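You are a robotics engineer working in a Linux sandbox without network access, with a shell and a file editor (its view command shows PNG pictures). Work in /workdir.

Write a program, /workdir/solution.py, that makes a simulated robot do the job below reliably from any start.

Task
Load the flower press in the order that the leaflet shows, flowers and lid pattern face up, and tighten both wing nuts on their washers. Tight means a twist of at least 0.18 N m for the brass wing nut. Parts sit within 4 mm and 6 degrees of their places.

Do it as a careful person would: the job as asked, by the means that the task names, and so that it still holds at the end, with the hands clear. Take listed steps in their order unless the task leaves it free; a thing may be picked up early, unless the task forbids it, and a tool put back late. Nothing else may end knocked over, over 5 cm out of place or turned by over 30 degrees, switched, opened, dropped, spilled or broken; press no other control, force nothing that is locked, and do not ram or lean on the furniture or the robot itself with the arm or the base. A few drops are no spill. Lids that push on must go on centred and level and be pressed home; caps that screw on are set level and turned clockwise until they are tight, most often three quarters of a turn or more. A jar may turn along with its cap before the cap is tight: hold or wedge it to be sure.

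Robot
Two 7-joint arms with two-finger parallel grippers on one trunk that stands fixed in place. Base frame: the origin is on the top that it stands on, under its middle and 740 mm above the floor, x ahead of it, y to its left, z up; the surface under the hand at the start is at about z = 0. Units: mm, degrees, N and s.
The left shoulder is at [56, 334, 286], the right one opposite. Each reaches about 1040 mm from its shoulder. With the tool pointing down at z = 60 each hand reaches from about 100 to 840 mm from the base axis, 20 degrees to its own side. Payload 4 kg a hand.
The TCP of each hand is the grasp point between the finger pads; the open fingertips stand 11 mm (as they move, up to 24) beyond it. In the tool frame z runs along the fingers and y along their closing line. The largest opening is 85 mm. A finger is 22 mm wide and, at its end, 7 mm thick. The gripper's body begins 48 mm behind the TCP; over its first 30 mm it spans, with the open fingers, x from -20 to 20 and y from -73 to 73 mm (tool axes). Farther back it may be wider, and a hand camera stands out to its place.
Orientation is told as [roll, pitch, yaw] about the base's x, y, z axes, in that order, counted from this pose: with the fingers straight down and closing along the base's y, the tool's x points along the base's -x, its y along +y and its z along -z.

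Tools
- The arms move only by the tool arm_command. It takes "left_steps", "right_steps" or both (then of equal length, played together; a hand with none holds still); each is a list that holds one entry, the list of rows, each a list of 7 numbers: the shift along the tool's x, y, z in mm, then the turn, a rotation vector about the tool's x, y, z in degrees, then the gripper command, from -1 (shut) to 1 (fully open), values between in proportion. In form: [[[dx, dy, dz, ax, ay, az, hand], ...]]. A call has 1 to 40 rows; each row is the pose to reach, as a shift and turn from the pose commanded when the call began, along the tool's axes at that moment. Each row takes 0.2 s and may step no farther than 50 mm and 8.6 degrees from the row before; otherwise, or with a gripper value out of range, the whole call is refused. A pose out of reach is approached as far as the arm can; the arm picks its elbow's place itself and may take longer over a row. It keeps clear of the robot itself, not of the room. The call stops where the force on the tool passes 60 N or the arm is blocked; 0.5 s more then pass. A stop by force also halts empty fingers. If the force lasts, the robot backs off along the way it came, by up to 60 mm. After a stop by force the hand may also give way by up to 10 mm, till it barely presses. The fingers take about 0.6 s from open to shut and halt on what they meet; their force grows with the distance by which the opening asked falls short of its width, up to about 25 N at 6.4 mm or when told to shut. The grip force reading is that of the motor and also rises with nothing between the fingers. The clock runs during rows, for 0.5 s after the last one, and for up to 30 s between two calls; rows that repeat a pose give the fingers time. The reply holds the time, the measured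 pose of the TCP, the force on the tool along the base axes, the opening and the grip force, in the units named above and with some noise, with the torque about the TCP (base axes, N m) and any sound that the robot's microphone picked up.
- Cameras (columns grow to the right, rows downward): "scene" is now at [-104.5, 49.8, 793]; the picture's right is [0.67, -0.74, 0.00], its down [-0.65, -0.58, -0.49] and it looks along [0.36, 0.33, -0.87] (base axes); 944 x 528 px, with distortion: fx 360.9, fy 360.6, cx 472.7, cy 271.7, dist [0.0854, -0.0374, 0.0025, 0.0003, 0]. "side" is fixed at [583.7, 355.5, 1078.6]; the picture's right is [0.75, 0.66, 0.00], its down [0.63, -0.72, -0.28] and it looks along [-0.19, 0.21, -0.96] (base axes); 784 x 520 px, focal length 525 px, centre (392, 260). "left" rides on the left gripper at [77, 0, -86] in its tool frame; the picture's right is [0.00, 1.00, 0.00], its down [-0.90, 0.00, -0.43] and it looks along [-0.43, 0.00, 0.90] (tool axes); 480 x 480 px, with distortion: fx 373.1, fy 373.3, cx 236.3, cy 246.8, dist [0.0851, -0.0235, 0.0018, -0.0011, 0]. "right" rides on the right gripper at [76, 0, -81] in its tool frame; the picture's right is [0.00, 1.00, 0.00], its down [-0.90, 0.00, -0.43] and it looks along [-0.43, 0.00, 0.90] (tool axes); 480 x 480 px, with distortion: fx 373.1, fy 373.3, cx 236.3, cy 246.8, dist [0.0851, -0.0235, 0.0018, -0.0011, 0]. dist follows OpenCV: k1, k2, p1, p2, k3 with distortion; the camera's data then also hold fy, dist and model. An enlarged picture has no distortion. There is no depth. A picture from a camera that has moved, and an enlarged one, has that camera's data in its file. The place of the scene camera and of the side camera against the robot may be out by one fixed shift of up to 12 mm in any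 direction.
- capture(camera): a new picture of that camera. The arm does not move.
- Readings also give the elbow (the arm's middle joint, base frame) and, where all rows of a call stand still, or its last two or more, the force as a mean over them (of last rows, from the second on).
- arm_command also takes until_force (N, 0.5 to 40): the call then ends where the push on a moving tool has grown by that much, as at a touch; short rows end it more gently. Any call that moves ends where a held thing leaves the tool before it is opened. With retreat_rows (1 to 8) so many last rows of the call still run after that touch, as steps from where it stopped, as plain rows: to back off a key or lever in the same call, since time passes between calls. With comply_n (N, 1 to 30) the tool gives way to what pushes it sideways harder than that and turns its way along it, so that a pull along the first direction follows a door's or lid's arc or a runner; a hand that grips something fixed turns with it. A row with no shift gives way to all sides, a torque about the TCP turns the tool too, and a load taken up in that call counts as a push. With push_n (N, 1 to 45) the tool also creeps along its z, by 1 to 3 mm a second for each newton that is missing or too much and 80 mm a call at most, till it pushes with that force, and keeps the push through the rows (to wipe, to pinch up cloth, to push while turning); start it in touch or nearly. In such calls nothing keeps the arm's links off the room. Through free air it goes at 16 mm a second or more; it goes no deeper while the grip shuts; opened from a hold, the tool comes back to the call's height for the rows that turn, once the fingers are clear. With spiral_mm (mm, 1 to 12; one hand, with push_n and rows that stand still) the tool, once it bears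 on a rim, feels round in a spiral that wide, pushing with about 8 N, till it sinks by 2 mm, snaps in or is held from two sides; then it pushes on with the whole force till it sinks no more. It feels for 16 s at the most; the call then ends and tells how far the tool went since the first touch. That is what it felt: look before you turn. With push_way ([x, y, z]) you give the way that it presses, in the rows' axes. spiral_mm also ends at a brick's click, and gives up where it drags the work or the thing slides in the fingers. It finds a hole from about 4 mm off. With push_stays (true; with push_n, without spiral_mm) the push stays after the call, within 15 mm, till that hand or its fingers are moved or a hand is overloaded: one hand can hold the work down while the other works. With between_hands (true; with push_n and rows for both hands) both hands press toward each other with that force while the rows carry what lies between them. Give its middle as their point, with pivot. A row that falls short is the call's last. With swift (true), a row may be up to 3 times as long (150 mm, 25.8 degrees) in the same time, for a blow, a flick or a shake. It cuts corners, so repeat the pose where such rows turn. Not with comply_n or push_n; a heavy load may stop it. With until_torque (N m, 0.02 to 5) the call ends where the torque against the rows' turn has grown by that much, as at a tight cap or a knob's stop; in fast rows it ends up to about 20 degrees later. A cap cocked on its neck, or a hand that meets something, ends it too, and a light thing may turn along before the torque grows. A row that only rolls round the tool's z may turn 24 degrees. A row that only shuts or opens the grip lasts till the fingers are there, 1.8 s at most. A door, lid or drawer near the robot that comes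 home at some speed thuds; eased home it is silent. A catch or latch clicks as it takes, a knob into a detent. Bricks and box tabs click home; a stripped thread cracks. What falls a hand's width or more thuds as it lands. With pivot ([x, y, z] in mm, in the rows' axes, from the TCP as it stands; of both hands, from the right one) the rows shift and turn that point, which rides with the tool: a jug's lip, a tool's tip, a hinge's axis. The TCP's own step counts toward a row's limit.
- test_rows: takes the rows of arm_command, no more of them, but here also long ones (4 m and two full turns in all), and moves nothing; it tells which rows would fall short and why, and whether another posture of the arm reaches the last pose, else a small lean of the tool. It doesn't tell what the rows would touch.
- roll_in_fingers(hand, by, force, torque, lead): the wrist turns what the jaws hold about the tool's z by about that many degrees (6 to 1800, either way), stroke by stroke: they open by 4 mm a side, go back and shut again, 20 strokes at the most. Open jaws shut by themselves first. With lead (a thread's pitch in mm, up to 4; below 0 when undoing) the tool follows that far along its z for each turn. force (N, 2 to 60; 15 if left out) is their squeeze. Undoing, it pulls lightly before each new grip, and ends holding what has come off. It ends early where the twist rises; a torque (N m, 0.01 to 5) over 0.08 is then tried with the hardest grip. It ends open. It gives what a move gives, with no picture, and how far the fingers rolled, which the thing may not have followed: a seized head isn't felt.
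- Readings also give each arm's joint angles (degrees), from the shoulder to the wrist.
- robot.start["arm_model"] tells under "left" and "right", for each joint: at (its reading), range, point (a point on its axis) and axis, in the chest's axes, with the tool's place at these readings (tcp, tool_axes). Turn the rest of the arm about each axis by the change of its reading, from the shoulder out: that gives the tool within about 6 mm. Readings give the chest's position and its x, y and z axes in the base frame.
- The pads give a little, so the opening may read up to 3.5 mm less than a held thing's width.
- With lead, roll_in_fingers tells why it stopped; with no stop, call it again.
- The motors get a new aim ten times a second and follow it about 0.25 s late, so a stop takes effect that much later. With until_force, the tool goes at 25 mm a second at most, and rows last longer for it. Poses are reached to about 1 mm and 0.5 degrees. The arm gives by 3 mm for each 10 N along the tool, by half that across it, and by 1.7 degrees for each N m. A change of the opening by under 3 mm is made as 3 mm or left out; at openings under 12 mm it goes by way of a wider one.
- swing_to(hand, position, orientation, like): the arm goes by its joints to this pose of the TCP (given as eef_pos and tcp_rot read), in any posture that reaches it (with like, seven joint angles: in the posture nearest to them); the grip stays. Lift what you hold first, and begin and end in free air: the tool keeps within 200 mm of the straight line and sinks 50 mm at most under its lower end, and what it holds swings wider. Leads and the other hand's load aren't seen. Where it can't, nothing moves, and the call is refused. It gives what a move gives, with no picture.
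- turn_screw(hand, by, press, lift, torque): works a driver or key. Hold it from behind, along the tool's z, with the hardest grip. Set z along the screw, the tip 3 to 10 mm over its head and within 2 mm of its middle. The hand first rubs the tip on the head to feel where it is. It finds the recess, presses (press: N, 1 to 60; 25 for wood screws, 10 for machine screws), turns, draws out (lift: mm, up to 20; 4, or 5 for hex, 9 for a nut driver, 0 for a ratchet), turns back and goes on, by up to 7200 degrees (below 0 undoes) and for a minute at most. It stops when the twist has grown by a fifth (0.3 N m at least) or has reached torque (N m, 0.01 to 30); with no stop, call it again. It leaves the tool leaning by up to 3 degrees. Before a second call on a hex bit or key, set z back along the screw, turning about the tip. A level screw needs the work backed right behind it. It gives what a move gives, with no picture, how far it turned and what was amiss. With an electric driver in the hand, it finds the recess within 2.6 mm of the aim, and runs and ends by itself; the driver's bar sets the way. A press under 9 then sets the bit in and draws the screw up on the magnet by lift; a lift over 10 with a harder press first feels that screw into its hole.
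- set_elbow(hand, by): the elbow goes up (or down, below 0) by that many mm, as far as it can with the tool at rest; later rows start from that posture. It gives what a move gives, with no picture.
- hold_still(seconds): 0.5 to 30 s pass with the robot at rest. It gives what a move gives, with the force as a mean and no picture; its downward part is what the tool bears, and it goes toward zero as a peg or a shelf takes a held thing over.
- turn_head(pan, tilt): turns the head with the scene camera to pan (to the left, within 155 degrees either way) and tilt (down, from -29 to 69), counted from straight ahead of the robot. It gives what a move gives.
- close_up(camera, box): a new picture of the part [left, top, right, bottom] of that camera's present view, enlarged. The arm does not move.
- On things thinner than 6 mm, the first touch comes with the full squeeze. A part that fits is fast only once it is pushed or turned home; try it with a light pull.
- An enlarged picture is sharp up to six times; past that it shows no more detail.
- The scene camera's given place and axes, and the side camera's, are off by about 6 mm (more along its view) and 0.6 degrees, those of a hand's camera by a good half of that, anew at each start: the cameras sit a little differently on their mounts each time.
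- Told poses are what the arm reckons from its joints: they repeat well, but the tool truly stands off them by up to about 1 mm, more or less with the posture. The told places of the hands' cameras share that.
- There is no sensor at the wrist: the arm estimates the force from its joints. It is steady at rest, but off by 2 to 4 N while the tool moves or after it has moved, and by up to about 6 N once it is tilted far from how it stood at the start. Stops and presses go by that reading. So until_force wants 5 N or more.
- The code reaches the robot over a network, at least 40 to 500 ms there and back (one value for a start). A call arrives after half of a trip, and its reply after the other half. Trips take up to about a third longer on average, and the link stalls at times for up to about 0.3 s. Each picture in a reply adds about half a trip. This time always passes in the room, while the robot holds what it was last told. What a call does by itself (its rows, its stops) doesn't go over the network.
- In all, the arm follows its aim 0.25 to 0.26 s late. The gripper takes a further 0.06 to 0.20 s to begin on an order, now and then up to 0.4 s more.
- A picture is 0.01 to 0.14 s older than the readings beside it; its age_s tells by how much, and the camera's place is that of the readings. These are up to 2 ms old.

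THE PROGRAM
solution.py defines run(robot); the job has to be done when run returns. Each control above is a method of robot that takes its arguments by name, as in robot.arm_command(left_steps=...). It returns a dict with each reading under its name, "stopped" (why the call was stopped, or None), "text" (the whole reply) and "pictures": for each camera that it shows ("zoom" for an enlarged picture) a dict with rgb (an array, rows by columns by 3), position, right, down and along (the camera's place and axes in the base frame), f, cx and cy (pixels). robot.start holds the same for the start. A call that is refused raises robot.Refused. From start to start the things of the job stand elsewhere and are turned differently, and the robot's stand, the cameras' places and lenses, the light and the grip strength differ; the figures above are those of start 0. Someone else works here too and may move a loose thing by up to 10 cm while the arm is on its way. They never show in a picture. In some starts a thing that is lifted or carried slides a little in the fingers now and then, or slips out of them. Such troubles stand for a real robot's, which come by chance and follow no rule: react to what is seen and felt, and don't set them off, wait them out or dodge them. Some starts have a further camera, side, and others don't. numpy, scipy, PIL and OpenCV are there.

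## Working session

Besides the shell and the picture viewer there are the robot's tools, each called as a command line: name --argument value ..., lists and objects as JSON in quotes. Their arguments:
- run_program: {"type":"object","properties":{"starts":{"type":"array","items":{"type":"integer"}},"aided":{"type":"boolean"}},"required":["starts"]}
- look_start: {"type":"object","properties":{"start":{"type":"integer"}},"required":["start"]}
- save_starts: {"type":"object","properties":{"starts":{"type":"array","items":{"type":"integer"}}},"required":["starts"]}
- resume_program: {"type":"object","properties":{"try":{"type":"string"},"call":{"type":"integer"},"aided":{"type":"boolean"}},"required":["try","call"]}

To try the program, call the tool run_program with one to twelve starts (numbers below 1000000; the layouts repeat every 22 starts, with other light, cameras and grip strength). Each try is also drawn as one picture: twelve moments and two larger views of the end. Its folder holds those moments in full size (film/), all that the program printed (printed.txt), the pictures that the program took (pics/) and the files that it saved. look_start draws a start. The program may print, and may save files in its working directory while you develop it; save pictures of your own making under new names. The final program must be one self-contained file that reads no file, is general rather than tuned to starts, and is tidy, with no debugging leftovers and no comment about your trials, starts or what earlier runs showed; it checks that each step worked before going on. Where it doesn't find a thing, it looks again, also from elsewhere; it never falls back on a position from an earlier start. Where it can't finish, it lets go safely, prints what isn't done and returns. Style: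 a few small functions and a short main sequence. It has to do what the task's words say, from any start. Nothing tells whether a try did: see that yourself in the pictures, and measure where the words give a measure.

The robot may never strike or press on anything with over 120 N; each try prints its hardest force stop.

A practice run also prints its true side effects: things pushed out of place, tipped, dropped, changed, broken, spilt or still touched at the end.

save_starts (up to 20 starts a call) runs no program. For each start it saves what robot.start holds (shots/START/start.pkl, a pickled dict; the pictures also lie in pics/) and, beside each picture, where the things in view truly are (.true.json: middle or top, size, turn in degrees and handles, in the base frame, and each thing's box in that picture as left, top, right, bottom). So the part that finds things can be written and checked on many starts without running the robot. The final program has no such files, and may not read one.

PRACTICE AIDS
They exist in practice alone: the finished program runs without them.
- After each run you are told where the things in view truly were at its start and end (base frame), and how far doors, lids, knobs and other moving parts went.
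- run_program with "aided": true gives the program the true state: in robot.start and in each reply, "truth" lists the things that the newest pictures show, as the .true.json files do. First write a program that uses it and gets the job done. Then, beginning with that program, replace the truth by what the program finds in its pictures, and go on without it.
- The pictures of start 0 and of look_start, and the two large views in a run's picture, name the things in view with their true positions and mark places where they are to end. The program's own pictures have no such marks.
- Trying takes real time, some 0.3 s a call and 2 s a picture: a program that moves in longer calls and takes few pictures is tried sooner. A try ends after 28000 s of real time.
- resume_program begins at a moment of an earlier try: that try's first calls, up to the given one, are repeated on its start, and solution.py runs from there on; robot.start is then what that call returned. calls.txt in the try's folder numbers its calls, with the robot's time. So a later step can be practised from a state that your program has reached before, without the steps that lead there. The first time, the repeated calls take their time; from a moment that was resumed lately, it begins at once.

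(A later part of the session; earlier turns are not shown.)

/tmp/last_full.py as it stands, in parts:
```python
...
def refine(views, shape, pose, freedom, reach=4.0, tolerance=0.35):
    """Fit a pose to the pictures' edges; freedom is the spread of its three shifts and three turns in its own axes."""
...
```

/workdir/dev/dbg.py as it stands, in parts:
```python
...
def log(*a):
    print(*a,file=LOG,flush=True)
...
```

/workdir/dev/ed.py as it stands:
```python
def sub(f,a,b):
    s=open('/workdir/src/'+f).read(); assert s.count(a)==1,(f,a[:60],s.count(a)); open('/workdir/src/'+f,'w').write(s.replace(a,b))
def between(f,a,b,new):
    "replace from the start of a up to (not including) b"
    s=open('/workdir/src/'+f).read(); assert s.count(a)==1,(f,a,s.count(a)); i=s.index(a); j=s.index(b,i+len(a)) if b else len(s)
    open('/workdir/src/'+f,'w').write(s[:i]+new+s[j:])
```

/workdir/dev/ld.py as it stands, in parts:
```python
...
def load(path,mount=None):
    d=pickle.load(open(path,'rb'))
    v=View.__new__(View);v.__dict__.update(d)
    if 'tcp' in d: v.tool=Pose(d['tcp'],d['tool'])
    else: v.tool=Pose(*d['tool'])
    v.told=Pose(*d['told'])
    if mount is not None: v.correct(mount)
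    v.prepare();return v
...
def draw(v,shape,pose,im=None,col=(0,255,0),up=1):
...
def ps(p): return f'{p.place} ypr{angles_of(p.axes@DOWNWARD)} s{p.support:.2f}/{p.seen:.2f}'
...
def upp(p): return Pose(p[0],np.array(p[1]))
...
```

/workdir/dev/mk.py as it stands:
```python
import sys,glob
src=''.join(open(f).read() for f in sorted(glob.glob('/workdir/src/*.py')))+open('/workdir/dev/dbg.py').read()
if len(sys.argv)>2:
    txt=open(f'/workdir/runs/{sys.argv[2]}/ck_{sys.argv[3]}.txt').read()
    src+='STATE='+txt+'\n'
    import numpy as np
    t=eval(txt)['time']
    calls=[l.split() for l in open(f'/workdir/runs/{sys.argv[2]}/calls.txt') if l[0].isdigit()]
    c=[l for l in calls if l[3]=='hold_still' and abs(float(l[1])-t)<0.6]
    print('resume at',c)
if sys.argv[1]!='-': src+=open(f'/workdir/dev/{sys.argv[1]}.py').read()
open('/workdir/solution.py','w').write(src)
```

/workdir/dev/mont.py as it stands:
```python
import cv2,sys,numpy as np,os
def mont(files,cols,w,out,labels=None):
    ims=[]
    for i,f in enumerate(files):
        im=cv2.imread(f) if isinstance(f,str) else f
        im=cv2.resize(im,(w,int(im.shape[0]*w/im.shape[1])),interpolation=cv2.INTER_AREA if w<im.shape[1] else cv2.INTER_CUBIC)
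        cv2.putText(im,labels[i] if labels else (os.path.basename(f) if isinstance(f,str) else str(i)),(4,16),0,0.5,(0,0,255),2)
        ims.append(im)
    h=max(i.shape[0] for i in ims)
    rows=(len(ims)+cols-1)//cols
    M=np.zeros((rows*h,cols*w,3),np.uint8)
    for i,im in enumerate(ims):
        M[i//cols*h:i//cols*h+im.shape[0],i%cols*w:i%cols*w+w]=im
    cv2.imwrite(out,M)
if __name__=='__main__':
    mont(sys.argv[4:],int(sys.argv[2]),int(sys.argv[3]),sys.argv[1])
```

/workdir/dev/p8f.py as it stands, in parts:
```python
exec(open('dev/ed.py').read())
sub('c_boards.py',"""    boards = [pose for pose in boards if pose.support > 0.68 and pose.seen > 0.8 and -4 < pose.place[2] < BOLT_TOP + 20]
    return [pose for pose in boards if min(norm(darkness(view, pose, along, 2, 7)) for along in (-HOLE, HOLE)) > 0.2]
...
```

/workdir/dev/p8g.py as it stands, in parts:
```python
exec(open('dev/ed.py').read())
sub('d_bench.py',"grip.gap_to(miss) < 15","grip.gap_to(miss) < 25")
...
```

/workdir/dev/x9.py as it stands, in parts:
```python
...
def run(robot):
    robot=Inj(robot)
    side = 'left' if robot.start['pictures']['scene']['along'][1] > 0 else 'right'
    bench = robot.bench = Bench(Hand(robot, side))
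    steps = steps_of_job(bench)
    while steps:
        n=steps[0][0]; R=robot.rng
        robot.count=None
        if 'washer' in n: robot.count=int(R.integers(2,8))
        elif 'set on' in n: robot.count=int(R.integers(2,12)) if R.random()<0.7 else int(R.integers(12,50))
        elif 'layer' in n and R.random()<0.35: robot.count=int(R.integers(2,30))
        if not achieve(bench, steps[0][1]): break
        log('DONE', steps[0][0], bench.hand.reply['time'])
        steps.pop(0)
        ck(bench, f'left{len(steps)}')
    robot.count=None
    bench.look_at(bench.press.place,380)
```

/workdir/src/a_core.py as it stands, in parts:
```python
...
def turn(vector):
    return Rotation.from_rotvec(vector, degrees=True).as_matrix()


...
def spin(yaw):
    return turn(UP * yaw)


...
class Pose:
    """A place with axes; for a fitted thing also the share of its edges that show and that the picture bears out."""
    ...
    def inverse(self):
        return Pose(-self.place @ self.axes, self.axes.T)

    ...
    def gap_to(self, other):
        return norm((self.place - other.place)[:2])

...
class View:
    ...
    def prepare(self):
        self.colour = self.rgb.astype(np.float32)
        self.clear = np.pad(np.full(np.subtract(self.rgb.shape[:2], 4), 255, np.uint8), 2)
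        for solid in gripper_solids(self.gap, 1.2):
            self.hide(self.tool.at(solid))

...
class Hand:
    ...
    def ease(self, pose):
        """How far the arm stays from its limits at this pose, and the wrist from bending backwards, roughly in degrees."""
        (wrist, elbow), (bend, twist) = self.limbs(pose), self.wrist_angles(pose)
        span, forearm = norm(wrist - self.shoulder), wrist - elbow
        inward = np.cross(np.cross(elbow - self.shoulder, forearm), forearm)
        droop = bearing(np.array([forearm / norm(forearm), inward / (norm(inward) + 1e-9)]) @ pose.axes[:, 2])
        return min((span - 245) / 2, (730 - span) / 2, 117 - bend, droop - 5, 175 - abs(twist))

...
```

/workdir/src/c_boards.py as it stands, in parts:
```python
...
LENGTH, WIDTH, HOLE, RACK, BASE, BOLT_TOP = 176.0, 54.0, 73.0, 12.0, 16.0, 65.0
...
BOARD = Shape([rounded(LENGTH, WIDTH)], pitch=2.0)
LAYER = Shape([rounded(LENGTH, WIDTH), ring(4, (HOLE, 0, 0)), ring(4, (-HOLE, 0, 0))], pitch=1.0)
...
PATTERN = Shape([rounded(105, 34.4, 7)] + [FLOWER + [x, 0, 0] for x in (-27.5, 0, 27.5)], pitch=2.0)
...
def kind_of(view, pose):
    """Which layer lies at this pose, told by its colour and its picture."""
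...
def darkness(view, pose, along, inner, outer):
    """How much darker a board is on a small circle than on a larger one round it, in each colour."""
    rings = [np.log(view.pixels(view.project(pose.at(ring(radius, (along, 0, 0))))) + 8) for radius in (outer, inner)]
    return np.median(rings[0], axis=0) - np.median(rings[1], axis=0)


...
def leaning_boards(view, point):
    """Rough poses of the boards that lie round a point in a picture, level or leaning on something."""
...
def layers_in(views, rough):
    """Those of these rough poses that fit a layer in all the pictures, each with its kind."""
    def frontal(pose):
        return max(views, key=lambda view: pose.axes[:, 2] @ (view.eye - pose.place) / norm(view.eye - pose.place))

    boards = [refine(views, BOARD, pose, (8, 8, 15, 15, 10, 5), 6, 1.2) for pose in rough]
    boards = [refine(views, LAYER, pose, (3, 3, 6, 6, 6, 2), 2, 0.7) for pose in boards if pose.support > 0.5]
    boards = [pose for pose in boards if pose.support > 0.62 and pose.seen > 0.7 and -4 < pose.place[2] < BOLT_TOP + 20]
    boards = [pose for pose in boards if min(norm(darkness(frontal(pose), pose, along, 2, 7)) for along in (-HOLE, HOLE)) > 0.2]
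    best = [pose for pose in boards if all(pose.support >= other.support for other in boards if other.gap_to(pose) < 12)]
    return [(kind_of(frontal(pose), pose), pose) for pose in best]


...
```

```bash
cd /workdir; cat > dev/t62.py <<'E'
exec(open('dev/ld.py').read())
from multiprocessing import Pool
def one(fs):
    vs=[load(f) for f in fs]; v=vs[0]; P=upp(v.press); t=time.time()
    rough=sum((leaning_boards(w,v.spot) for w in vs[:2]),[]); t1=time.time()-t
    out=layers_in(vs[:2],rough)
    ims=[]
    for w in vs[:2]:
        im=draw(w,BOARD,None)
        for k,b in out: im=draw(w,LAYER,b,im,(0,255,0) if k==v.kind else (0,0,255))
        ims.append(im)
    return f'{fs[0][5:22]} {v.kind} {len(rough)} {t1:.0f}s {time.time()-t:.0f}s '+' | '.join(f'{k} {(P.inverse()@p).place.round()} t{p.tilt:.0f} s{p.support:.2f}' for k,p in out),ims
fs=sorted(glob.glob('runs/03[679]_*/v*fallen.pkl')+glob.glob('runs/040_*/v*fallen.pkl')); groups=[];last=None
for f in fs:
    d=pickle.load(open(f,'rb')); key=(f[:18],tuple(d['spot'].round(1)))
    if key==last: groups[-1].append(f)
    else: groups.append([f])
    last=key
groups=[g for g in groups if len(g)>1 and norm(pickle.load(open(g[0],'rb'))['eye']-pickle.load(open(g[1],'rb'))['eye'])>60]
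print(len(groups)); ims=[]
for r,i in Pool(2).map(one,groups[-8:]): print(r); ims+=i
mont(ims,6,270,'view/a.png')
E
time python dev/t62.py
```

```text
4
036_start14/v001_ card 45 9s 15s fern [197.  82.  14.] t1 s1.00 | fern [197.  82.  14.] t1 s1.00 | fern [197.  82.  14.] t1 s1.00 | fern [197.  82.  14.] t1 s1.00 | fern [197.  82.  14.] t1 s1.00 | fern [197.  82.  14.] t1 s1.00
036_start14/v027_ card 51 9s 15s 
040_start10/v002_ card 41 8s 14s card [ 6. 36. 21.] t43 s0.98 | card [ 6. 36. 21.] t43 s0.98
040_start4/v003_f card 41 8s 14s fern [ 1. -1. 30.] t2 s0.87 | fern [ 1. -1. 30.] t2 s0.87 | fern [ 1. -1. 30.] t2 s0.87
real	0m29.698s
user	0m57.546s
sys	0m0.608s
```

View /workdir/view/a.png

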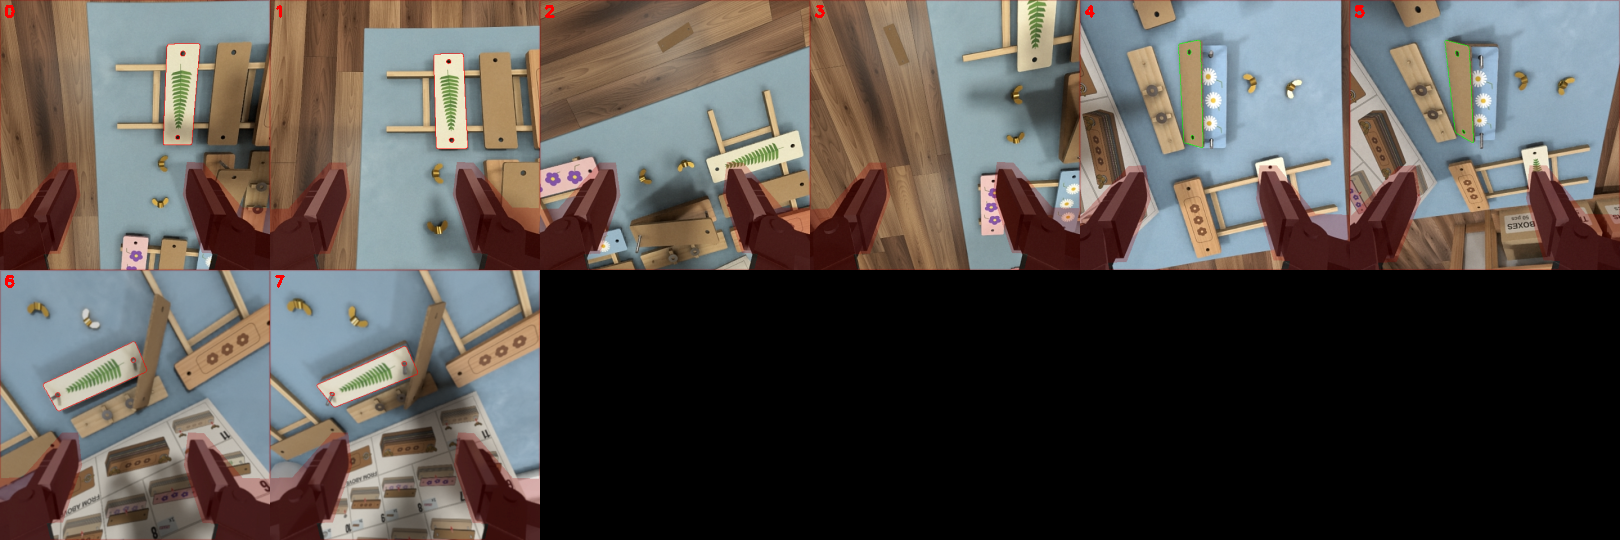

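```bash
cd /workdir; cat > dev/t63.py <<'E'
exec(open('dev/ld.py').read())
vs=[load(f'runs/040_start4/v00{k}_fallen.pkl') for k in (3,4,5)]; P=upp(vs[0].press)
print(vs[0].spot,[ (v.eye-v.spot).round() for v in vs])
for v in vs[:2]:
    r=leaning_boards(v,v.spot)
    print([f'{p.place.round()} y{p.yaw:.0f} t{p.tilt:.0f} s{p.support:.2f}' for p in r if p.gap_to(Pose([505,470,0]))<35])
best=[]
for x in (495,505,515):
  for roll in (55,70,-55,-70):
    for z in (30,42):
      p=Pose([x,470,z],spin(70)@turn([roll,0,0])); p=refine(vs[:2],BOARD,p,(12,12,15,15,10,8),12,1.5); p=refine(vs[:2],LAYER,p,(3,3,6,6,6,2),2,.7); best.append(p)
for p in sorted(best,key=lambda p:-p.support)[:3]: print(ps(p),[kind_of(v,p) for v in vs],[[norm(darkness(v,p,a,2,7)).round(2) for a in(-73,73)] for v in vs])
E
python dev/t63.py | sed 's/np.float32//g; s/array//g'
```

```text
[475.54 470.74  20.  ] [([ 15.,  30., 379.]), ([ 81., 152., 338.]), ([ 15.,  30., 379.])]
['[514. 474.  40.] y51 t54 s0.94']
['[515. 473.  29.] y51 t53 s0.85']
[490.1  459.35  27.58] ypr[ 66.3  -23.39  53.21] s0.26/1.00 ['card', 'card', 'card'] [[(0.06), (0.01)], [(0.06), (0.01)], [(0.03), (0.01)]]
[500.3  484.4   66.75] ypr[67.4  -7.87 58.09] s0.24/1.00 ['daisy', 'viola', 'daisy'] [[(0.02), (0.02)], [(0.03), (0.02)], [(0.02), (0.02)]]
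[504.72 493.98  41.89] ypr[63.03 -0.49 70.95] s0.24/1.00 ['daisy', 'daisy', 'daisy'] [[(0.01), (0.02)], [(0.0), (0.0)], [(0.02), (0.01)]]
```

```bash
cd /workdir; cat > dev/t63.py <<'E'
exec(open('dev/ld.py').read())
vs=[load(f'runs/040_start4/v00{k}_fallen.pkl') for k in (3,4)]; P=upp(vs[0].press)
for v in vs[:2]:
  for p in leaning_boards(v,v.spot):
    if p.gap_to(Pose([505,470,0]))<35:
      p=refine(vs,BOARD,p,(8,8,15,15,10,5),6,1.2);print(ps(p)); p=refine(vs,LAYER,p,(3,3,6,6,6,2),2,.7)
      print(ps(p),[kind_of(v,p) for v in vs],[[norm(darkness(v,p,a,2,7)).round(2) for a in(-73,73)] for v in vs])
mont([draw(v,LAYER,p,up=2)[60:560,360:760] for v in vs],2,400,'view/a.png')
E
python dev/t63.py | sed 's/np.float32//g; s/array//g'
```

```text
[514.25 474.39  36.04] ypr[50.98  0.17 53.87] s0.87/1.00
[514.35 474.49  35.73] ypr[50.95  0.28 53.85] s0.74/1.00 ['card', 'card'] [[(0.04), (0.14)], [(0.02), (0.01)]]
[514.25 474.38  36.01] ypr[50.98  0.17 53.86] s0.87/1.00
[514.35 474.48  35.72] ypr[50.95  0.26 53.85] s0.74/1.00 ['card', 'card'] [[(0.04), (0.14)], [(0.02), (0.01)]]
```

View /workdir/view/a.png

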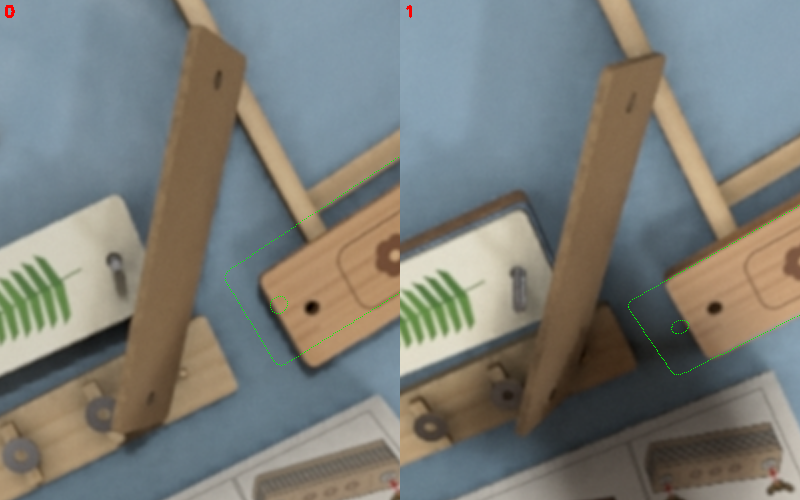

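```bash
cd /workdir; python - <<'E'
exec(open('dev/ed.py').read())
sub('c_boards.py',"    boards = [pose for pose in boards if min(norm(darkness(frontal(pose), pose, along, 2, 7)) for along in (-HOLE, HOLE)) > 0.2]",
"""    boards = [pose for pose in boards if pose.tilt > 35 and pose.support > 0.7
              or min(norm(darkness(frontal(pose), pose, along, 2, 7)) for along in (-HOLE, HOLE)) > 0.2]""")
sub('c_boards.py',"    best = [pose for pose in boards if all(pose.support >= other.support for other in boards if other.gap_to(pose) < 12)]",
"    best = [pose for pose in boards if pose is max((other for other in boards if other.gap_to(pose) < 12), key=lambda other: other.support)]")
s=open('dev/x9.py').read()
s=s[:s.index("        if 'washer' in n")]+"""        if 'washer' in n: break
        if 'layer' in n: robot.count=int(R.integers(4,22))
"""+s[s.index("        if not achieve"):]
open('dev/x11.py','w').write(s)
E
python dev/t62.py | tail -2; python dev/mk.py x11
```

```text
040_start10/v002_ card 41 9s 15s card [ 6. 36. 21.] t43 s0.98 | daisy [-0. -6. 25.] t36 s0.80
040_start4/v003_f card 41 8s 14s fern [ 1. -1. 30.] t2 s0.87 | card [-102.    6.   36.] t54 s0.74 | None [  8. 119.  25.] t53 s0.72
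```

run_program --starts '[3,4,10,9,6,14]'

```text
start 3: the program ran to its end; ended at 773 s after 428 calls; force stops 0; side effects: none; picture: runs/042_start3/film.png
truly, at the start (base frame, mm): flower press base middle [432.0, 474.0, 33.0], turned -175.0 degrees; corrugated card layer middle [641.0, 669.0, 14.0], turned -175.0 degrees; blue daisy blotter middle [173.0, 494.0, 14.0], turned -179.0 degrees; corrugated card layer middle [171.0, 577.0, 14.0], turned -179.0 degrees; cream fern blotter middle [648.0, 586.0, 14.0], turned -175.0 degrees; corrugated card layer middle [655.0, 503.0, 14.0], turned -175.0 degrees; pink viola blotter middle [170.0, 660.0, 14.0], turned -179.0 degrees; corrugated card layer middle [175.0, 411.0, 14.0], turned -179.0 degrees; wooden press lid middle [662.0, 421.0, 17.0], turned -175.0 degrees; steel washer middle [445.0, 402.0, 16.0], turned -180.0 degrees; steel washer middle [395.0, 402.0, 16.0], turned -180.0 degrees; brass wing nut middle [339.0, 628.0, 6.0], turned 121.0 degrees; brass wing nut middle [406.0, 374.0, 8.0], turned -178.0 degrees; flower press leaflet middle [484.0, 226.0, 133.0], turned 175.0 degrees; pressing block middle [290.0, -200.0, 18.0], turned 20.0 degrees; white tray middle [580.0, -35.0, 12.0], turned 0.0 degrees
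truly, at the end (base frame, mm): flower press base middle [433.0, 474.0, 33.0], turned -175.0 degrees; corrugated card layer middle [433.0, 475.0, 25.0], turned -175.0 degrees; blue daisy blotter middle [433.0, 475.0, 21.0], turned 5.0 degrees; corrugated card layer middle [433.0, 475.0, 33.0], turned 5.0 degrees; cream fern blotter middle [434.0, 475.0, 29.0], turned -175.0 degrees; corrugated card layer middle [432.0, 475.0, 18.0], turned 5.0 degrees; pink viola blotter middle [433.0, 475.0, 36.0], turned 5.0 degrees; corrugated card layer middle [432.0, 475.0, 40.0], turned 5.0 degrees; wooden press lid middle [434.0, 474.0, 47.0], turned -175.0 degrees; steel washer middle [445.0, 402.0, 16.0], turned -180.0 degrees; steel washer middle [395.0, 402.0, 16.0], turned -180.0 degrees; brass wing nut middle [339.0, 628.0, 6.0], turned 121.0 degrees; brass wing nut middle [406.0, 374.0, 8.0], turned -178.0 degrees; hardware block middle [420.0, 402.0, 8.0], turned -180.0 degrees; flower press leaflet middle [484.0, 226.0, 133.0], turned 175.0 degrees; pressing block middle [290.0, -200.0, 18.0], turned 20.0 degrees
truly, parts that move: pink mailer left inner wall turns from 90 (shut) to 0 (open) degrees: 0 at the start, 0 to 0 on the way, 0 at the end; pink mailer left wall top turns from 90 (shut) to 0 (open) degrees: 0 at the start, 0 to 0 on the way, 0 at the end
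Trying again: the part has slipped out of the fingers.
Trying again: the part has slipped out of the fingers.
Trying again: the part has slipped out of the fingers.
Trying again: the part has slipped out of the fingers.
Trying again: the part has slipped out of the fingers.
Trying again: the part has slipped out of the fingers.
Trying again: the part has slipped out of the fingers.
Trying again: the lid layer is not where it was.
Trying again: the part has slipped out of the fingers.

start 4: the program ran to its end; ended at 759 s after 343 calls; force stops 0; side effects: none; picture: runs/042_start4/film.png
truly, at the start (base frame, mm): flower press base middle [413.0, 488.0, 33.0], turned 177.0 degrees; corrugated card layer middle [611.0, 670.0, 14.0], turned -175.0 degrees; blue daisy blotter middle [195.0, 494.0, 14.0], turned -180.0 degrees; corrugated card layer middle [195.0, 577.0, 14.0], turned -180.0 degrees; cream fern blotter middle [619.0, 588.0, 14.0], turned -175.0 degrees; corrugated card layer middle [626.0, 505.0, 14.0], turned -175.0 degrees; pink viola blotter middle [194.0, 660.0, 14.0], turned -180.0 degrees; corrugated card layer middle [195.0, 411.0, 14.0], turned -180.0 degrees; wooden press lid middle [634.0, 422.0, 17.0], turned -175.0 degrees; steel washer middle [443.0, 415.0, 16.0], turned 179.0 degrees; steel washer middle [393.0, 416.0, 16.0], turned 179.0 degrees; brass wing nut middle [383.0, 628.0, 6.0], turned -39.0 degrees; brass wing nut middle [449.0, 575.0, 6.0], turned 103.0 degrees; ribbed drying rack middle [623.0, 546.0, 6.0], turned -175.0 degrees; flower press leaflet middle [367.0, 256.0, 133.0], turned -180.0 degrees; hardware block middle [418.0, 415.0, 8.0], turned 179.0 degrees
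truly, at the end (base frame, mm): flower press base middle [369.0, 493.0, 33.0], turned 176.0 degrees; corrugated card layer middle [376.0, 473.0, 18.0], turned -76.0 degrees; blue daisy blotter middle [192.0, 495.0, 14.0], turned 180.0 degrees; corrugated card layer middle [195.0, 577.0, 14.0], turned -180.0 degrees; cream fern blotter middle [619.0, 588.0, 14.0], turned -175.0 degrees; corrugated card layer middle [626.0, 505.0, 14.0], turned -175.0 degrees; pink viola blotter middle [194.0, 660.0, 14.0], turned -180.0 degrees; corrugated card layer middle [195.0, 411.0, 14.0], turned -180.0 degrees; wooden press lid middle [634.0, 422.0, 17.0], turned -175.0 degrees; steel washer middle [444.0, 415.0, 16.0], turned 179.0 degrees; steel washer middle [409.0, 427.0, 9.0], turned -165.0 degrees; brass wing nut middle [383.0, 628.0, 6.0], turned -39.0 degrees; brass wing nut middle [449.0, 575.0, 6.0], turned 103.0 degrees; hardware block middle [419.0, 416.0, 8.0], turned 179.0 degrees; flower press leaflet middle [367.0, 256.0, 133.0], turned -180.0 degrees; white tray middle [580.0, -35.0, 12.0], turned 0.0 degrees
Trying again: the part has slipped out of the fingers.
Trying again: the part has slipped out of the fingers.
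Trying again: the press is not where it was.
Trying again: the press is not where it was.
Trying again: the press is not where it was.
Trying again: the part has slipped out of the fingers.
Trying again: the press is not where it was.
Trying again: the press is not where it was.
Trying again: the press is not where it was.

start 10: the program ran to its end; ended at 1707 s after 581 calls; force stops 0; side effects: none; picture: runs/042_start10/film.png
truly, at the start (base frame, mm): flower press base middle [415.0, 494.0, 33.0], turned 169.0 degrees; corrugated card layer middle [631.0, 671.0, 14.0], turned -176.0 degrees; blue daisy blotter middle [187.0, 509.0, 14.0], turned -174.0 degrees; corrugated card layer middle [178.0, 591.0, 14.0], turned -174.0 degrees; cream fern blotter middle [637.0, 588.0, 14.0], turned -176.0 degrees; corrugated card layer middle [643.0, 505.0, 14.0], turned -176.0 degrees; pink viola blotter middle [169.0, 674.0, 14.0], turned -174.0 degrees; corrugated card layer middle [196.0, 426.0, 14.0], turned -174.0 degrees; wooden press lid middle [649.0, 422.0, 17.0], turned -176.0 degrees; steel washer middle [430.0, 399.0, 16.0], turned -176.0 degrees; steel washer middle [380.0, 395.0, 16.0], turned -176.0 degrees; brass wing nut middle [423.0, 641.0, 6.0], turned 143.0 degrees; brass wing nut middle [399.0, 569.0, 6.0], turned 12.0 degrees; flower press leaflet middle [424.0, 227.0, 133.0], turned -175.0 degrees; hardware block middle [405.0, 397.0, 8.0], turned -176.0 degrees; ribbed drying rack middle [640.0, 547.0, 6.0], turned -176.0 degrees
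truly, at the end (base frame, mm): flower press base middle [364.0, 504.0, 33.0], turned 169.0 degrees; corrugated card layer middle [364.0, 503.0, 25.0], turned 170.0 degrees; blue daisy blotter middle [363.0, 504.0, 21.0], turned -11.0 degrees; corrugated card layer middle [364.0, 504.0, 33.0], turned -10.0 degrees; cream fern blotter middle [363.0, 504.0, 29.0], turned 170.0 degrees; corrugated card layer middle [364.0, 504.0, 18.0], turned -10.0 degrees; pink viola blotter middle [364.0, 505.0, 37.0], turned 169.0 degrees; corrugated card layer middle [364.0, 505.0, 41.0], turned 169.0 degrees; wooden press lid middle [504.0, 421.0, 15.0], turned -137.0 degrees; steel washer middle [394.0, 342.0, 1.0], turned -127.0 degrees; steel washer middle [380.0, 395.0, 16.0], turned -176.0 degrees; brass wing nut middle [423.0, 641.0, 6.0], turned 143.0 degrees; brass wing nut middle [399.0, 569.0, 6.0], turned 12.0 degrees; flower press leaflet middle [424.0, 227.0, 133.0], turned -175.0 degrees; hardware block middle [405.0, 397.0, 8.0], turned -176.0 degrees; ribbed drying rack middle [183.0, 550.0, 6.0], turned -174.0 degrees
truly, parts that move: pink mailer left inner wall turns from 90 (shut) to 0 (open) degrees: 0 at the start, 0 to 0 on the way, 0 at the end
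Trying again: the part has slipped out of the fingers.
Trying again: the daisy layer is not where it was.
Trying again: the part has slipped out of the fingers.
Trying again: the part has slipped out of the fingers.
Trying again: the part has slipped out of the fingers.
Trying again: the part has slipped out of the fingers.
Trying again: the part has slipped out of the fingers.
Trying again: the part has slipped out of the fingers.
Trying again: the lid layer is not where it was.
Trying again: the part has slipped out of the fingers.
Trying again: not all that is needed can be seen.
Trying again: not all that is needed can be seen.
Trying again: not all that is needed can be seen.
Trying again: not all that is needed can be seen.
Trying again: not all that is needed can be seen.
Trying again: not all that is needed can be seen.
Trying again: not all that is needed can be seen.

start 9: the program ran to its end; ended at 952 s after 480 calls; force stops 0; side effects: none; picture: runs/042_start9/film.png
truly, at the start (base frame, mm): flower press base middle [585.0, -569.0, 33.0], turned 52.0 degrees; corrugated card layer middle [709.0, -804.0, 14.0], turned 92.0 degrees; blue daisy blotter middle [536.0, -344.0, 14.0], turned 89.0 degrees; corrugated card layer middle [619.0, -345.0, 14.0], turned 89.0 degrees; cream fern blotter middle [626.0, -807.0, 14.0], turned 92.0 degrees; corrugated card layer middle [543.0, -810.0, 14.0], turned 92.0 degrees; pink viola blotter middle [702.0, -346.0, 14.0], turned 89.0 degrees; corrugated card layer middle [453.0, -342.0, 14.0], turned 89.0 degrees; wooden press lid middle [460.0, -813.0, 17.0], turned 92.0 degrees; steel washer middle [452.0, -597.0, 16.0], turned 95.0 degrees; steel washer middle [447.0, -547.0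, 16.0], turned 95.0 degrees; brass wing nut middle [456.0, -644.0, 17.0], turned 95.0 degrees; brass wing nut middle [762.0, -382.0, 6.0], turned 18.0 degrees; pink mailer left lid wing middle [452.0, -26.0, 2.0], turned to 0.0 degrees (shut 90.0, open 0.0); pink mailer left back ear middle [536.0, -33.0, 2.0], turned to 0.0 degrees (shut 90.0, open 0.0); pink mailer lid middle [452.0, 80.0, 2.0], turned to -0.0 degrees (shut 90.0, open 0.0)
truly, at the end (base frame, mm): flower press base middle [573.0, -615.0, 33.0], turned 47.0 degrees; corrugated card layer middle [574.0, -615.0, 40.0], turned 47.0 degrees; blue daisy blotter middle [574.0, -615.0, 21.0], turned -133.0 degrees; corrugated card layer middle [573.0, -616.0, 18.0], turned 47.0 degrees; cream fern blotter middle [573.0, -617.0, 29.0], turned -133.0 degrees; corrugated card layer middle [574.0, -615.0, 33.0], turned 47.0 degrees; pink viola blotter middle [573.0, -614.0, 36.0], turned 47.0 degrees; corrugated card layer middle [573.0, -617.0, 25.0], turned -133.0 degrees; wooden press lid middle [574.0, -616.0, 47.0], turned 47.0 degrees; steel washer middle [451.0, -597.0, 16.0], turned 95.0 degrees; steel washer middle [447.0, -547.0, 16.0], turned 95.0 degrees; brass wing nut middle [456.0, -644.0, 17.0], turned 95.0 degrees; brass wing nut middle [762.0, -382.0, 6.0], turned 18.0 degrees; pink mailer left lid wing middle [452.0, -26.0, 2.0], turned to 0.0 degrees (shut 90.0, open 0.0); pink mailer left back ear middle [536.0, -33.0, 2.0], turned to 0.0 degrees (shut 90.0, open 0.0); pink mailer lid middle [452.0, 80.0, 2.0], turned to -0.0 degrees (shut 90.0, open 0.0)
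truly, parts that move: pink mailer left lid wing turns from 90 (shut) to 0 (open) degrees: 0 at the start, 0 to 0 on the way, 0 at the end; pink mailer left back ear turns from 90 (shut) to 0 (open) degrees: 0 at the start, 0 to 0 on the way, 0 at the end; pink mailer lid turns from 90 (shut) to 0 (open) degrees: -0 at the start, -0 to -0 on the way, -0 at the end; pink mailer left inner wall turns from 90 (shut) to 0 (open) degrees: 0 at the start, 0 to 0 on the way, 0 at the end
Trying again: the part has slipped out of the fingers.
Trying again: the part has slipped out of the fingers.
Trying again: the layer caught on a bolt.
Trying again: the part has slipped out of the fingers.
Trying again: the part has slipped out of the fingers.
Trying again: the part has slipped out of the fingers.
Trying again: the part has slipped out of the fingers.
Trying again: the part has slipped out of the fingers.
Trying again: the part has slipped out of the fingers.

start 6: the program ran to its end; ended at 1082 s after 336 calls; force stops 0; side effects: none; picture: runs/042_start6/film.png
truly, at the start (base frame, mm): flower press base middle [407.0, 576.0, 33.0], turned 26.0 degrees; corrugated card layer middle [655.0, 653.0, 14.0], turned 178.0 degrees; blue daisy blotter middle [197.0, 476.0, 14.0], turned -176.0 degrees; corrugated card layer middle [191.0, 559.0, 14.0], turned -176.0 degrees; cream fern blotter middle [652.0, 571.0, 14.0], turned 178.0 degrees; corrugated card layer middle [649.0, 488.0, 14.0], turned 178.0 degrees; pink viola blotter middle [185.0, 642.0, 14.0], turned -176.0 degrees; corrugated card layer middle [203.0, 393.0, 14.0], turned -176.0 degrees; wooden press lid middle [646.0, 405.0, 17.0], turned 178.0 degrees; steel washer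 middle [442.0, 373.0, 16.0], turned -178.0 degrees; steel washer middle [392.0, 372.0, 16.0], turned -178.0 degrees; brass wing nut middle [346.0, 681.0, 6.0], turned 143.0 degrees; brass wing nut middle [408.0, 471.0, 6.0], turned -153.0 degrees; flower press leaflet middle [355.0, 213.0, 133.0], turned -177.0 degrees; white tray middle [580.0, -35.0, 12.0], turned 0.0 degrees; pressing block middle [290.0, -200.0, 18.0], turned 20.0 degrees
truly, at the end (base frame, mm): flower press base middle [415.0, 615.0, 33.0], turned 16.0 degrees; corrugated card layer middle [655.0, 653.0, 14.0], turned 178.0 degrees; blue daisy blotter middle [197.0, 476.0, 14.0], turned -176.0 degrees; corrugated card layer middle [191.0, 559.0, 14.0], turned -176.0 degrees; cream fern blotter middle [652.0, 571.0, 14.0], turned 178.0 degrees; corrugated card layer middle [594.0, 511.0, 15.0], turned 164.0 degrees; pink viola blotter middle [185.0, 642.0, 14.0], turned -176.0 degrees; corrugated card layer middle [203.0, 393.0, 14.0], turned -176.0 degrees; wooden press lid middle [646.0, 405.0, 17.0], turned 178.0 degrees; steel washer middle [442.0, 373.0, 16.0], turned -178.0 degrees; steel washer middle [392.0, 372.0, 16.0], turned -178.0 degrees; brass wing nut middle [346.0, 681.0, 6.0], turned 143.0 degrees; brass wing nut middle [408.0, 471.0, 6.0], turned -153.0 degrees; flower press leaflet middle [355.0, 213.0, 133.0], turned -177.0 degrees; ribbed drying rack middle [194.0, 518.0, 6.0], turned -176.0 degrees; white tray middle [580.0, -35.0, 12.0], turned 0.0 degrees
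Trying again: the part has slipped out of the fingers.
Trying again: the card layer is not where it was.
Trying again: the card layer is not where it was.
Trying again: the arm does not get there.
Trying again: the card layer is not where it was.
Trying again: the card layer is not where it was.
Trying again: the fingers closed on nothing.
Trying again: the card layer is not where it was.
Trying again: the arm does not get there.

start 14: the program ran to its end; ended at 985 s after 430 calls; force stops 0; side effects: none; picture: runs/042_start14/film.png
truly, at the start (base frame, mm): flower press base middle [423.0, 484.0, 33.0], turned -179.0 degrees; corrugated card layer middle [618.0, 652.0, 14.0], turned -180.0 degrees; blue daisy blotter middle [224.0, 488.0, 14.0], turned 176.0 degrees; corrugated card layer middle [230.0, 571.0, 14.0], turned 176.0 degrees; cream fern blotter middle [618.0, 569.0, 14.0], turned -180.0 degrees; corrugated card layer middle [618.0, 486.0, 14.0], turned -180.0 degrees; pink viola blotter middle [237.0, 654.0, 14.0], turned 176.0 degrees; corrugated card layer middle [218.0, 405.0, 14.0], turned 176.0 degrees; wooden press lid middle [619.0, 403.0, 17.0], turned -180.0 degrees; steel washer middle [445.0, 402.0, 16.0], turned -180.0 degrees; steel washer middle [395.0, 402.0, 16.0], turned -180.0 degrees; brass wing nut middle [488.0, 594.0, 6.0], turned 0.0 degrees; brass wing nut middle [401.0, 596.0, 6.0], turned 95.0 degrees; flower press leaflet middle [361.0, 210.0, 133.0], turned -168.0 degrees; white tray middle [580.0, -35.0, 12.0], turned 0.0 degrees; ribbed drying rack middle [618.0, 528.0, 6.0], turned -180.0 degrees
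truly, at the end (base frame, mm): flower press base middle [423.0, 484.0, 33.0], turned -179.0 degrees; corrugated card layer middle [425.0, 485.0, 33.0], turned -178.0 degrees; blue daisy blotter middle [424.0, 484.0, 21.0], turned 2.0 degrees; corrugated card layer middle [424.0, 484.0, 25.0], turned -179.0 degrees; cream fern blotter middle [424.0, 484.0, 29.0], turned 1.0 degrees; corrugated card layer middle [423.0, 484.0, 18.0], turned 2.0 degrees; pink viola blotter middle [425.0, 485.0, 36.0], turned 1.0 degrees; corrugated card layer middle [422.0, 483.0, 40.0], turned 1.0 degrees; wooden press lid middle [423.0, 484.0, 47.0], turned 1.0 degrees; steel washer middle [445.0, 402.0, 16.0], turned -180.0 degrees; steel washer middle [395.0, 402.0, 16.0], turned -180.0 degrees; brass wing nut middle [487.0, 595.0, 6.0], turned -3.0 degrees; brass wing nut middle [400.0, 596.0, 6.0], turned 93.0 degrees; flower press leaflet middle [361.0, 210.0, 133.0], turned -168.0 degrees; hardware block middle [420.0, 402.0, 8.0], turned -180.0 degrees; ribbed drying rack middle [618.0, 528.0, 6.0], turned -180.0 degrees
truly, parts that move: pink mailer left inner wall turns from 90 (shut) to 0 (open) degrees: 0 at the start, 0 to 0 on the way, 0 at the end
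Trying again: the part has slipped out of the fingers.
Trying again: the part has slipped out of the fingers.
Trying again: the part has slipped out of the fingers.
Trying again: the part has slipped out of the fingers.
Trying again: the part has slipped out of the fingers.
Trying again: the part has slipped out of the fingers.
Trying again: the part has slipped out of the fingers.
Trying again: the part has slipped out of the fingers.
Trying again: the part has slipped out of the fingers.
```

```bash
cd /workdir
cat > dev/c.sh <<'E'
c(){ sed 's/ypr//g; s/  */ /g; s/np.float64//g; s/ s0.00.0.00//; s/\[ /[/g' | cut -c1-${1:-170}; }
lastpart(){ n=$(grep -n DONE runs/$1/log.txt | tail -1 | cut -d: -f1); sed -n "$n,\$p" runs/$1/log.txt; }
E
. dev/c.sh; lastpart 042_start4 | grep -v " board\|^held" | head -24 | c 120; echo; lastpart 042_start6 | grep -v " board\|^held" | head -34 | c 120
```

```text
DONE find the press 41.3
layer card [611.83 670.34 17.04] [5.07 -0.75 -0.02] s0.96/1.00 card (0, 180, 0)
58s at grip [611.5 670.4 31. ] [-174.9 0.2 0.2] err [-0.13 -0.29 -0.44] gap 68.3 F [-0.1 0.4 -1.9] T [-0.06 0.01 0.01] q
60s gripped [611.6 670.4 31.4] [-174.9 0.2 0.2] err [-0.03 -0.29 -0.04] gap 54.1 F [0.1 0.3 -1.9] T [-0.05 0.06 0. ] q [
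bolts [412.79 487.11 0.26] [176.69 0. 0. ] [(0.8), (0.88)] 146.22
INJECT 0 [411.7, 462.6, 139.1]
TROUBLE the part has slipped out of the fingers 69.4 injected: the held thing left the tool
fallen [-0.42 27.26 20.89] [-96.4 0.9 0.36] 0.86 1 2
cramp 2.1 0 False
layer card [412.44 459.49 24.35] [80.23 1.51 9.98] s0.86/1.00 card (-6, 180, 0)
104s at grip [414.9 460.9 40. ] [-98.7 -7.1 -10.3] err [-0.27 -0.56 0.23] gap 68.3 F [-0.9 -1.8 -1.3] T [0.24 -0.16 -0.0
TROUBLE the part has slipped out of the fingers 105.2 stopped in row 1 (left hand): the held thing left the tool; the co
fallen [16.18 -3.02 14.46] [-0.59 -0.93 -4.67] 0.67 2 2
cramp 9.9 1 True
shove [-84.82 -1.97 30.3 ] [89.41 0. 180. ] [65. -0.67 0. ]
144s behind it [497.7 484.4 43.8] [86.2 0.3 0. ] err [-0.5 -0.2 0.4] gap 0.0 F [-1. 1.6 -1.4] T [-0.08 -0.22 0.1 ] q [-1
147s shoved [466.4 487.1 46.9] [86.1 0.2 0.1] err [0. 0. 0.] gap 0.0 F [0.7 -0.9 -1.8] T [0.13 -0.03 -0.04] q [-20 38 2 
fallen [64.06 24.27 19.3 ] [-94.89 0.13 1.18] 0.8 2 2
cramp -11.9 1 False
layer card [346.96 467.99 20.38] [81.82 0.57 -0.38] s0.90/1.00 card (6, 0, -20)
181s at grip [344.3 449.5 35.1] [82.1 6. 0. ] err [0.82 -0.46 -0.03] gap 68.3 F [-0.8 -1.7 -1.6] T [0.2 -0.28 0.04] q [-
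183s gripped [344.5 449.6 35.4] [82.1 5.9 0. ] err [1.02 -0.36 0.27] gap 54.1 F [-1. -1.7 -1.3] T [0.19 -0.31 0.09] q [-
bolts [412.79 487.11 0.26] [176.69 0. 0. ] [0.0, 0.0] 146.0
top [393.76 491.28 16.14] [176.06 0. 0. ] s0.46/0.48

DONE find the press 47.4
layer card [649.74 488.19 16.74] [177.83 0.46 0.22] s0.99/1.00 card (0, 0, 0)
66s at grip [649.7 488.1 30.1] [178. 0. -0.2] err [-0.28 -0.11 -0.64] gap 68.4 F [0.8 0.3 0.4] T [0.02 0.11 -0.1 ] q [-2
68s gripped [650. 488.3 30.8] [178. -0.2 0.2] err [0.02 0.09 0.06] gap 54.0 F [0.7 0.4 0.7] T [0.09 0.16 -0.09] q [-27 6
INJECT 3 [553.6, 530.7, 124.7]
TROUBLE the part has slipped out of the fingers 74.2 injected: the held thing left the tool
fallen [-3.34 -40.43 37.12] [0.25 0.77 -59.75] 0.73 2 2
cramp 18.5 0 True
room [25. 43.3 0. ] 37 0 43
118s on bolt [341.4 544.5 80.3] [-154.6 0.2 -0.1] err [0.64 -0.11 0.19] gap 5.8 F [-0.2 0.3 0.8] T [0.03 -0.01 -0.02] q 
121s dragged [345.1 594.4 79.9] [-154.6 0.2 0. ] err [0.41 -0.06 -0.21] gap 5.8 F [-0.7 -0.9 1. ] T [0.05 -0.04 -0.01] q
bolts [410.47 626.03 0.08] [25.37 0. 0. ] [(0.87), 0.0] 146.07
top [414.38 614.95 15.25] [16.05 0. 0. ] s0.99/1.00
bolts [414.56 614.75 -0.32] [16.04 0. 0. ] [(0.86), (0.92)] 146.37
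fallen [1.26 -18.42 38.5 ] [0.02 -0.1 70.96] 0.76 1 2
cramp 19.6 0 True
shove [-99.73 -45.67 34.97] [90.02 -30. 180. ] [65. 0.03 0. ]
158s behind it [331.2 542.8 34.5] [-73.9 29.7 -0.1] err [0.27 -0.35 -0.59] gap 0.0 F [-0.7 2.1 2.3] T [-0.46 -0.15 0.14]
162s shoved [393.9 561.1 34.7] [-73.9 29.7 -0.2] err [0.5 -0.04 -0.39] gap 0.0 F [-0.9 1.1 1.1] T [-0.22 -0.08 0. ] q [6
fallen [-1.71 -14.37 38.89] [0.1 -0.37 62.64] 0.74 1 2
cramp 17.7 1 False
shove [99.33 -41.41 36.52] [-89.9 30. -180. ] [-65. -0.11 0. ]
197s behind it [521.8 602.1 35.4] [105.8 -29.8 0.2] err [0.8 -0.15 -0.59] gap 0.0 F [-1.1 1.6 1.9] T [-0.41 -0.12 0. ] q
202s shoved [460.1 584. 35.7] [105.8 -29.8 0.1] err [1.54 -0.18 -0.29] gap 0.0 F [0.5 2. 2.3] T [-0.34 0.05 0.11] q [-14
fallen [4.13 12.76 37.73] [-0.03 0.09 -58.1 ] 0.74 1 3
cramp 11.2 1 False
shove [-96.86 40.02 36.82] [89.97 30. 180. ] [65. -0.03 0. ]
251s behind it [310.7 626.6 36.6] [-73.9 -30.1 -0.2] err [0.66 -0.59 -0.4 ] gap 0.0 F [-0.7 -2.4 -1.7] T [0.38 -0.08 0.0
255s shoved [373.4 644.7 36.9] [-73.9 -30.1 -0.2] err [0.88 -0.42 -0.1 ] gap 0.0 F [-0.8 -2.1 -0.4] T [0.49 -0.03 0. ] q
fallen [46.77 112.38 23.93] [-16.25 0.46 78.59] 0.8 3 2
cramp 45.6 1 False
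shove [139.53 69.72 24.73] [-106.25 0. -180. ] [-62.4 18.19 0. ]
292s behind it [529.6 720.2 24.7] [89.8 0.1 -0.1] err [0.86 -0.16 0.37] gap 0.0 F [-0.6 0.7 0.9] T [0. -0.06 -0.05] q [-
296s shoved [464.1 720.9 24.3] [89.8 0.1 -0.1] err [0.36 0.3 -0.03] gap 0.0 F [-0.5 0.4 1. ] T [0.03 -0.02 -0.03] q [-52
```

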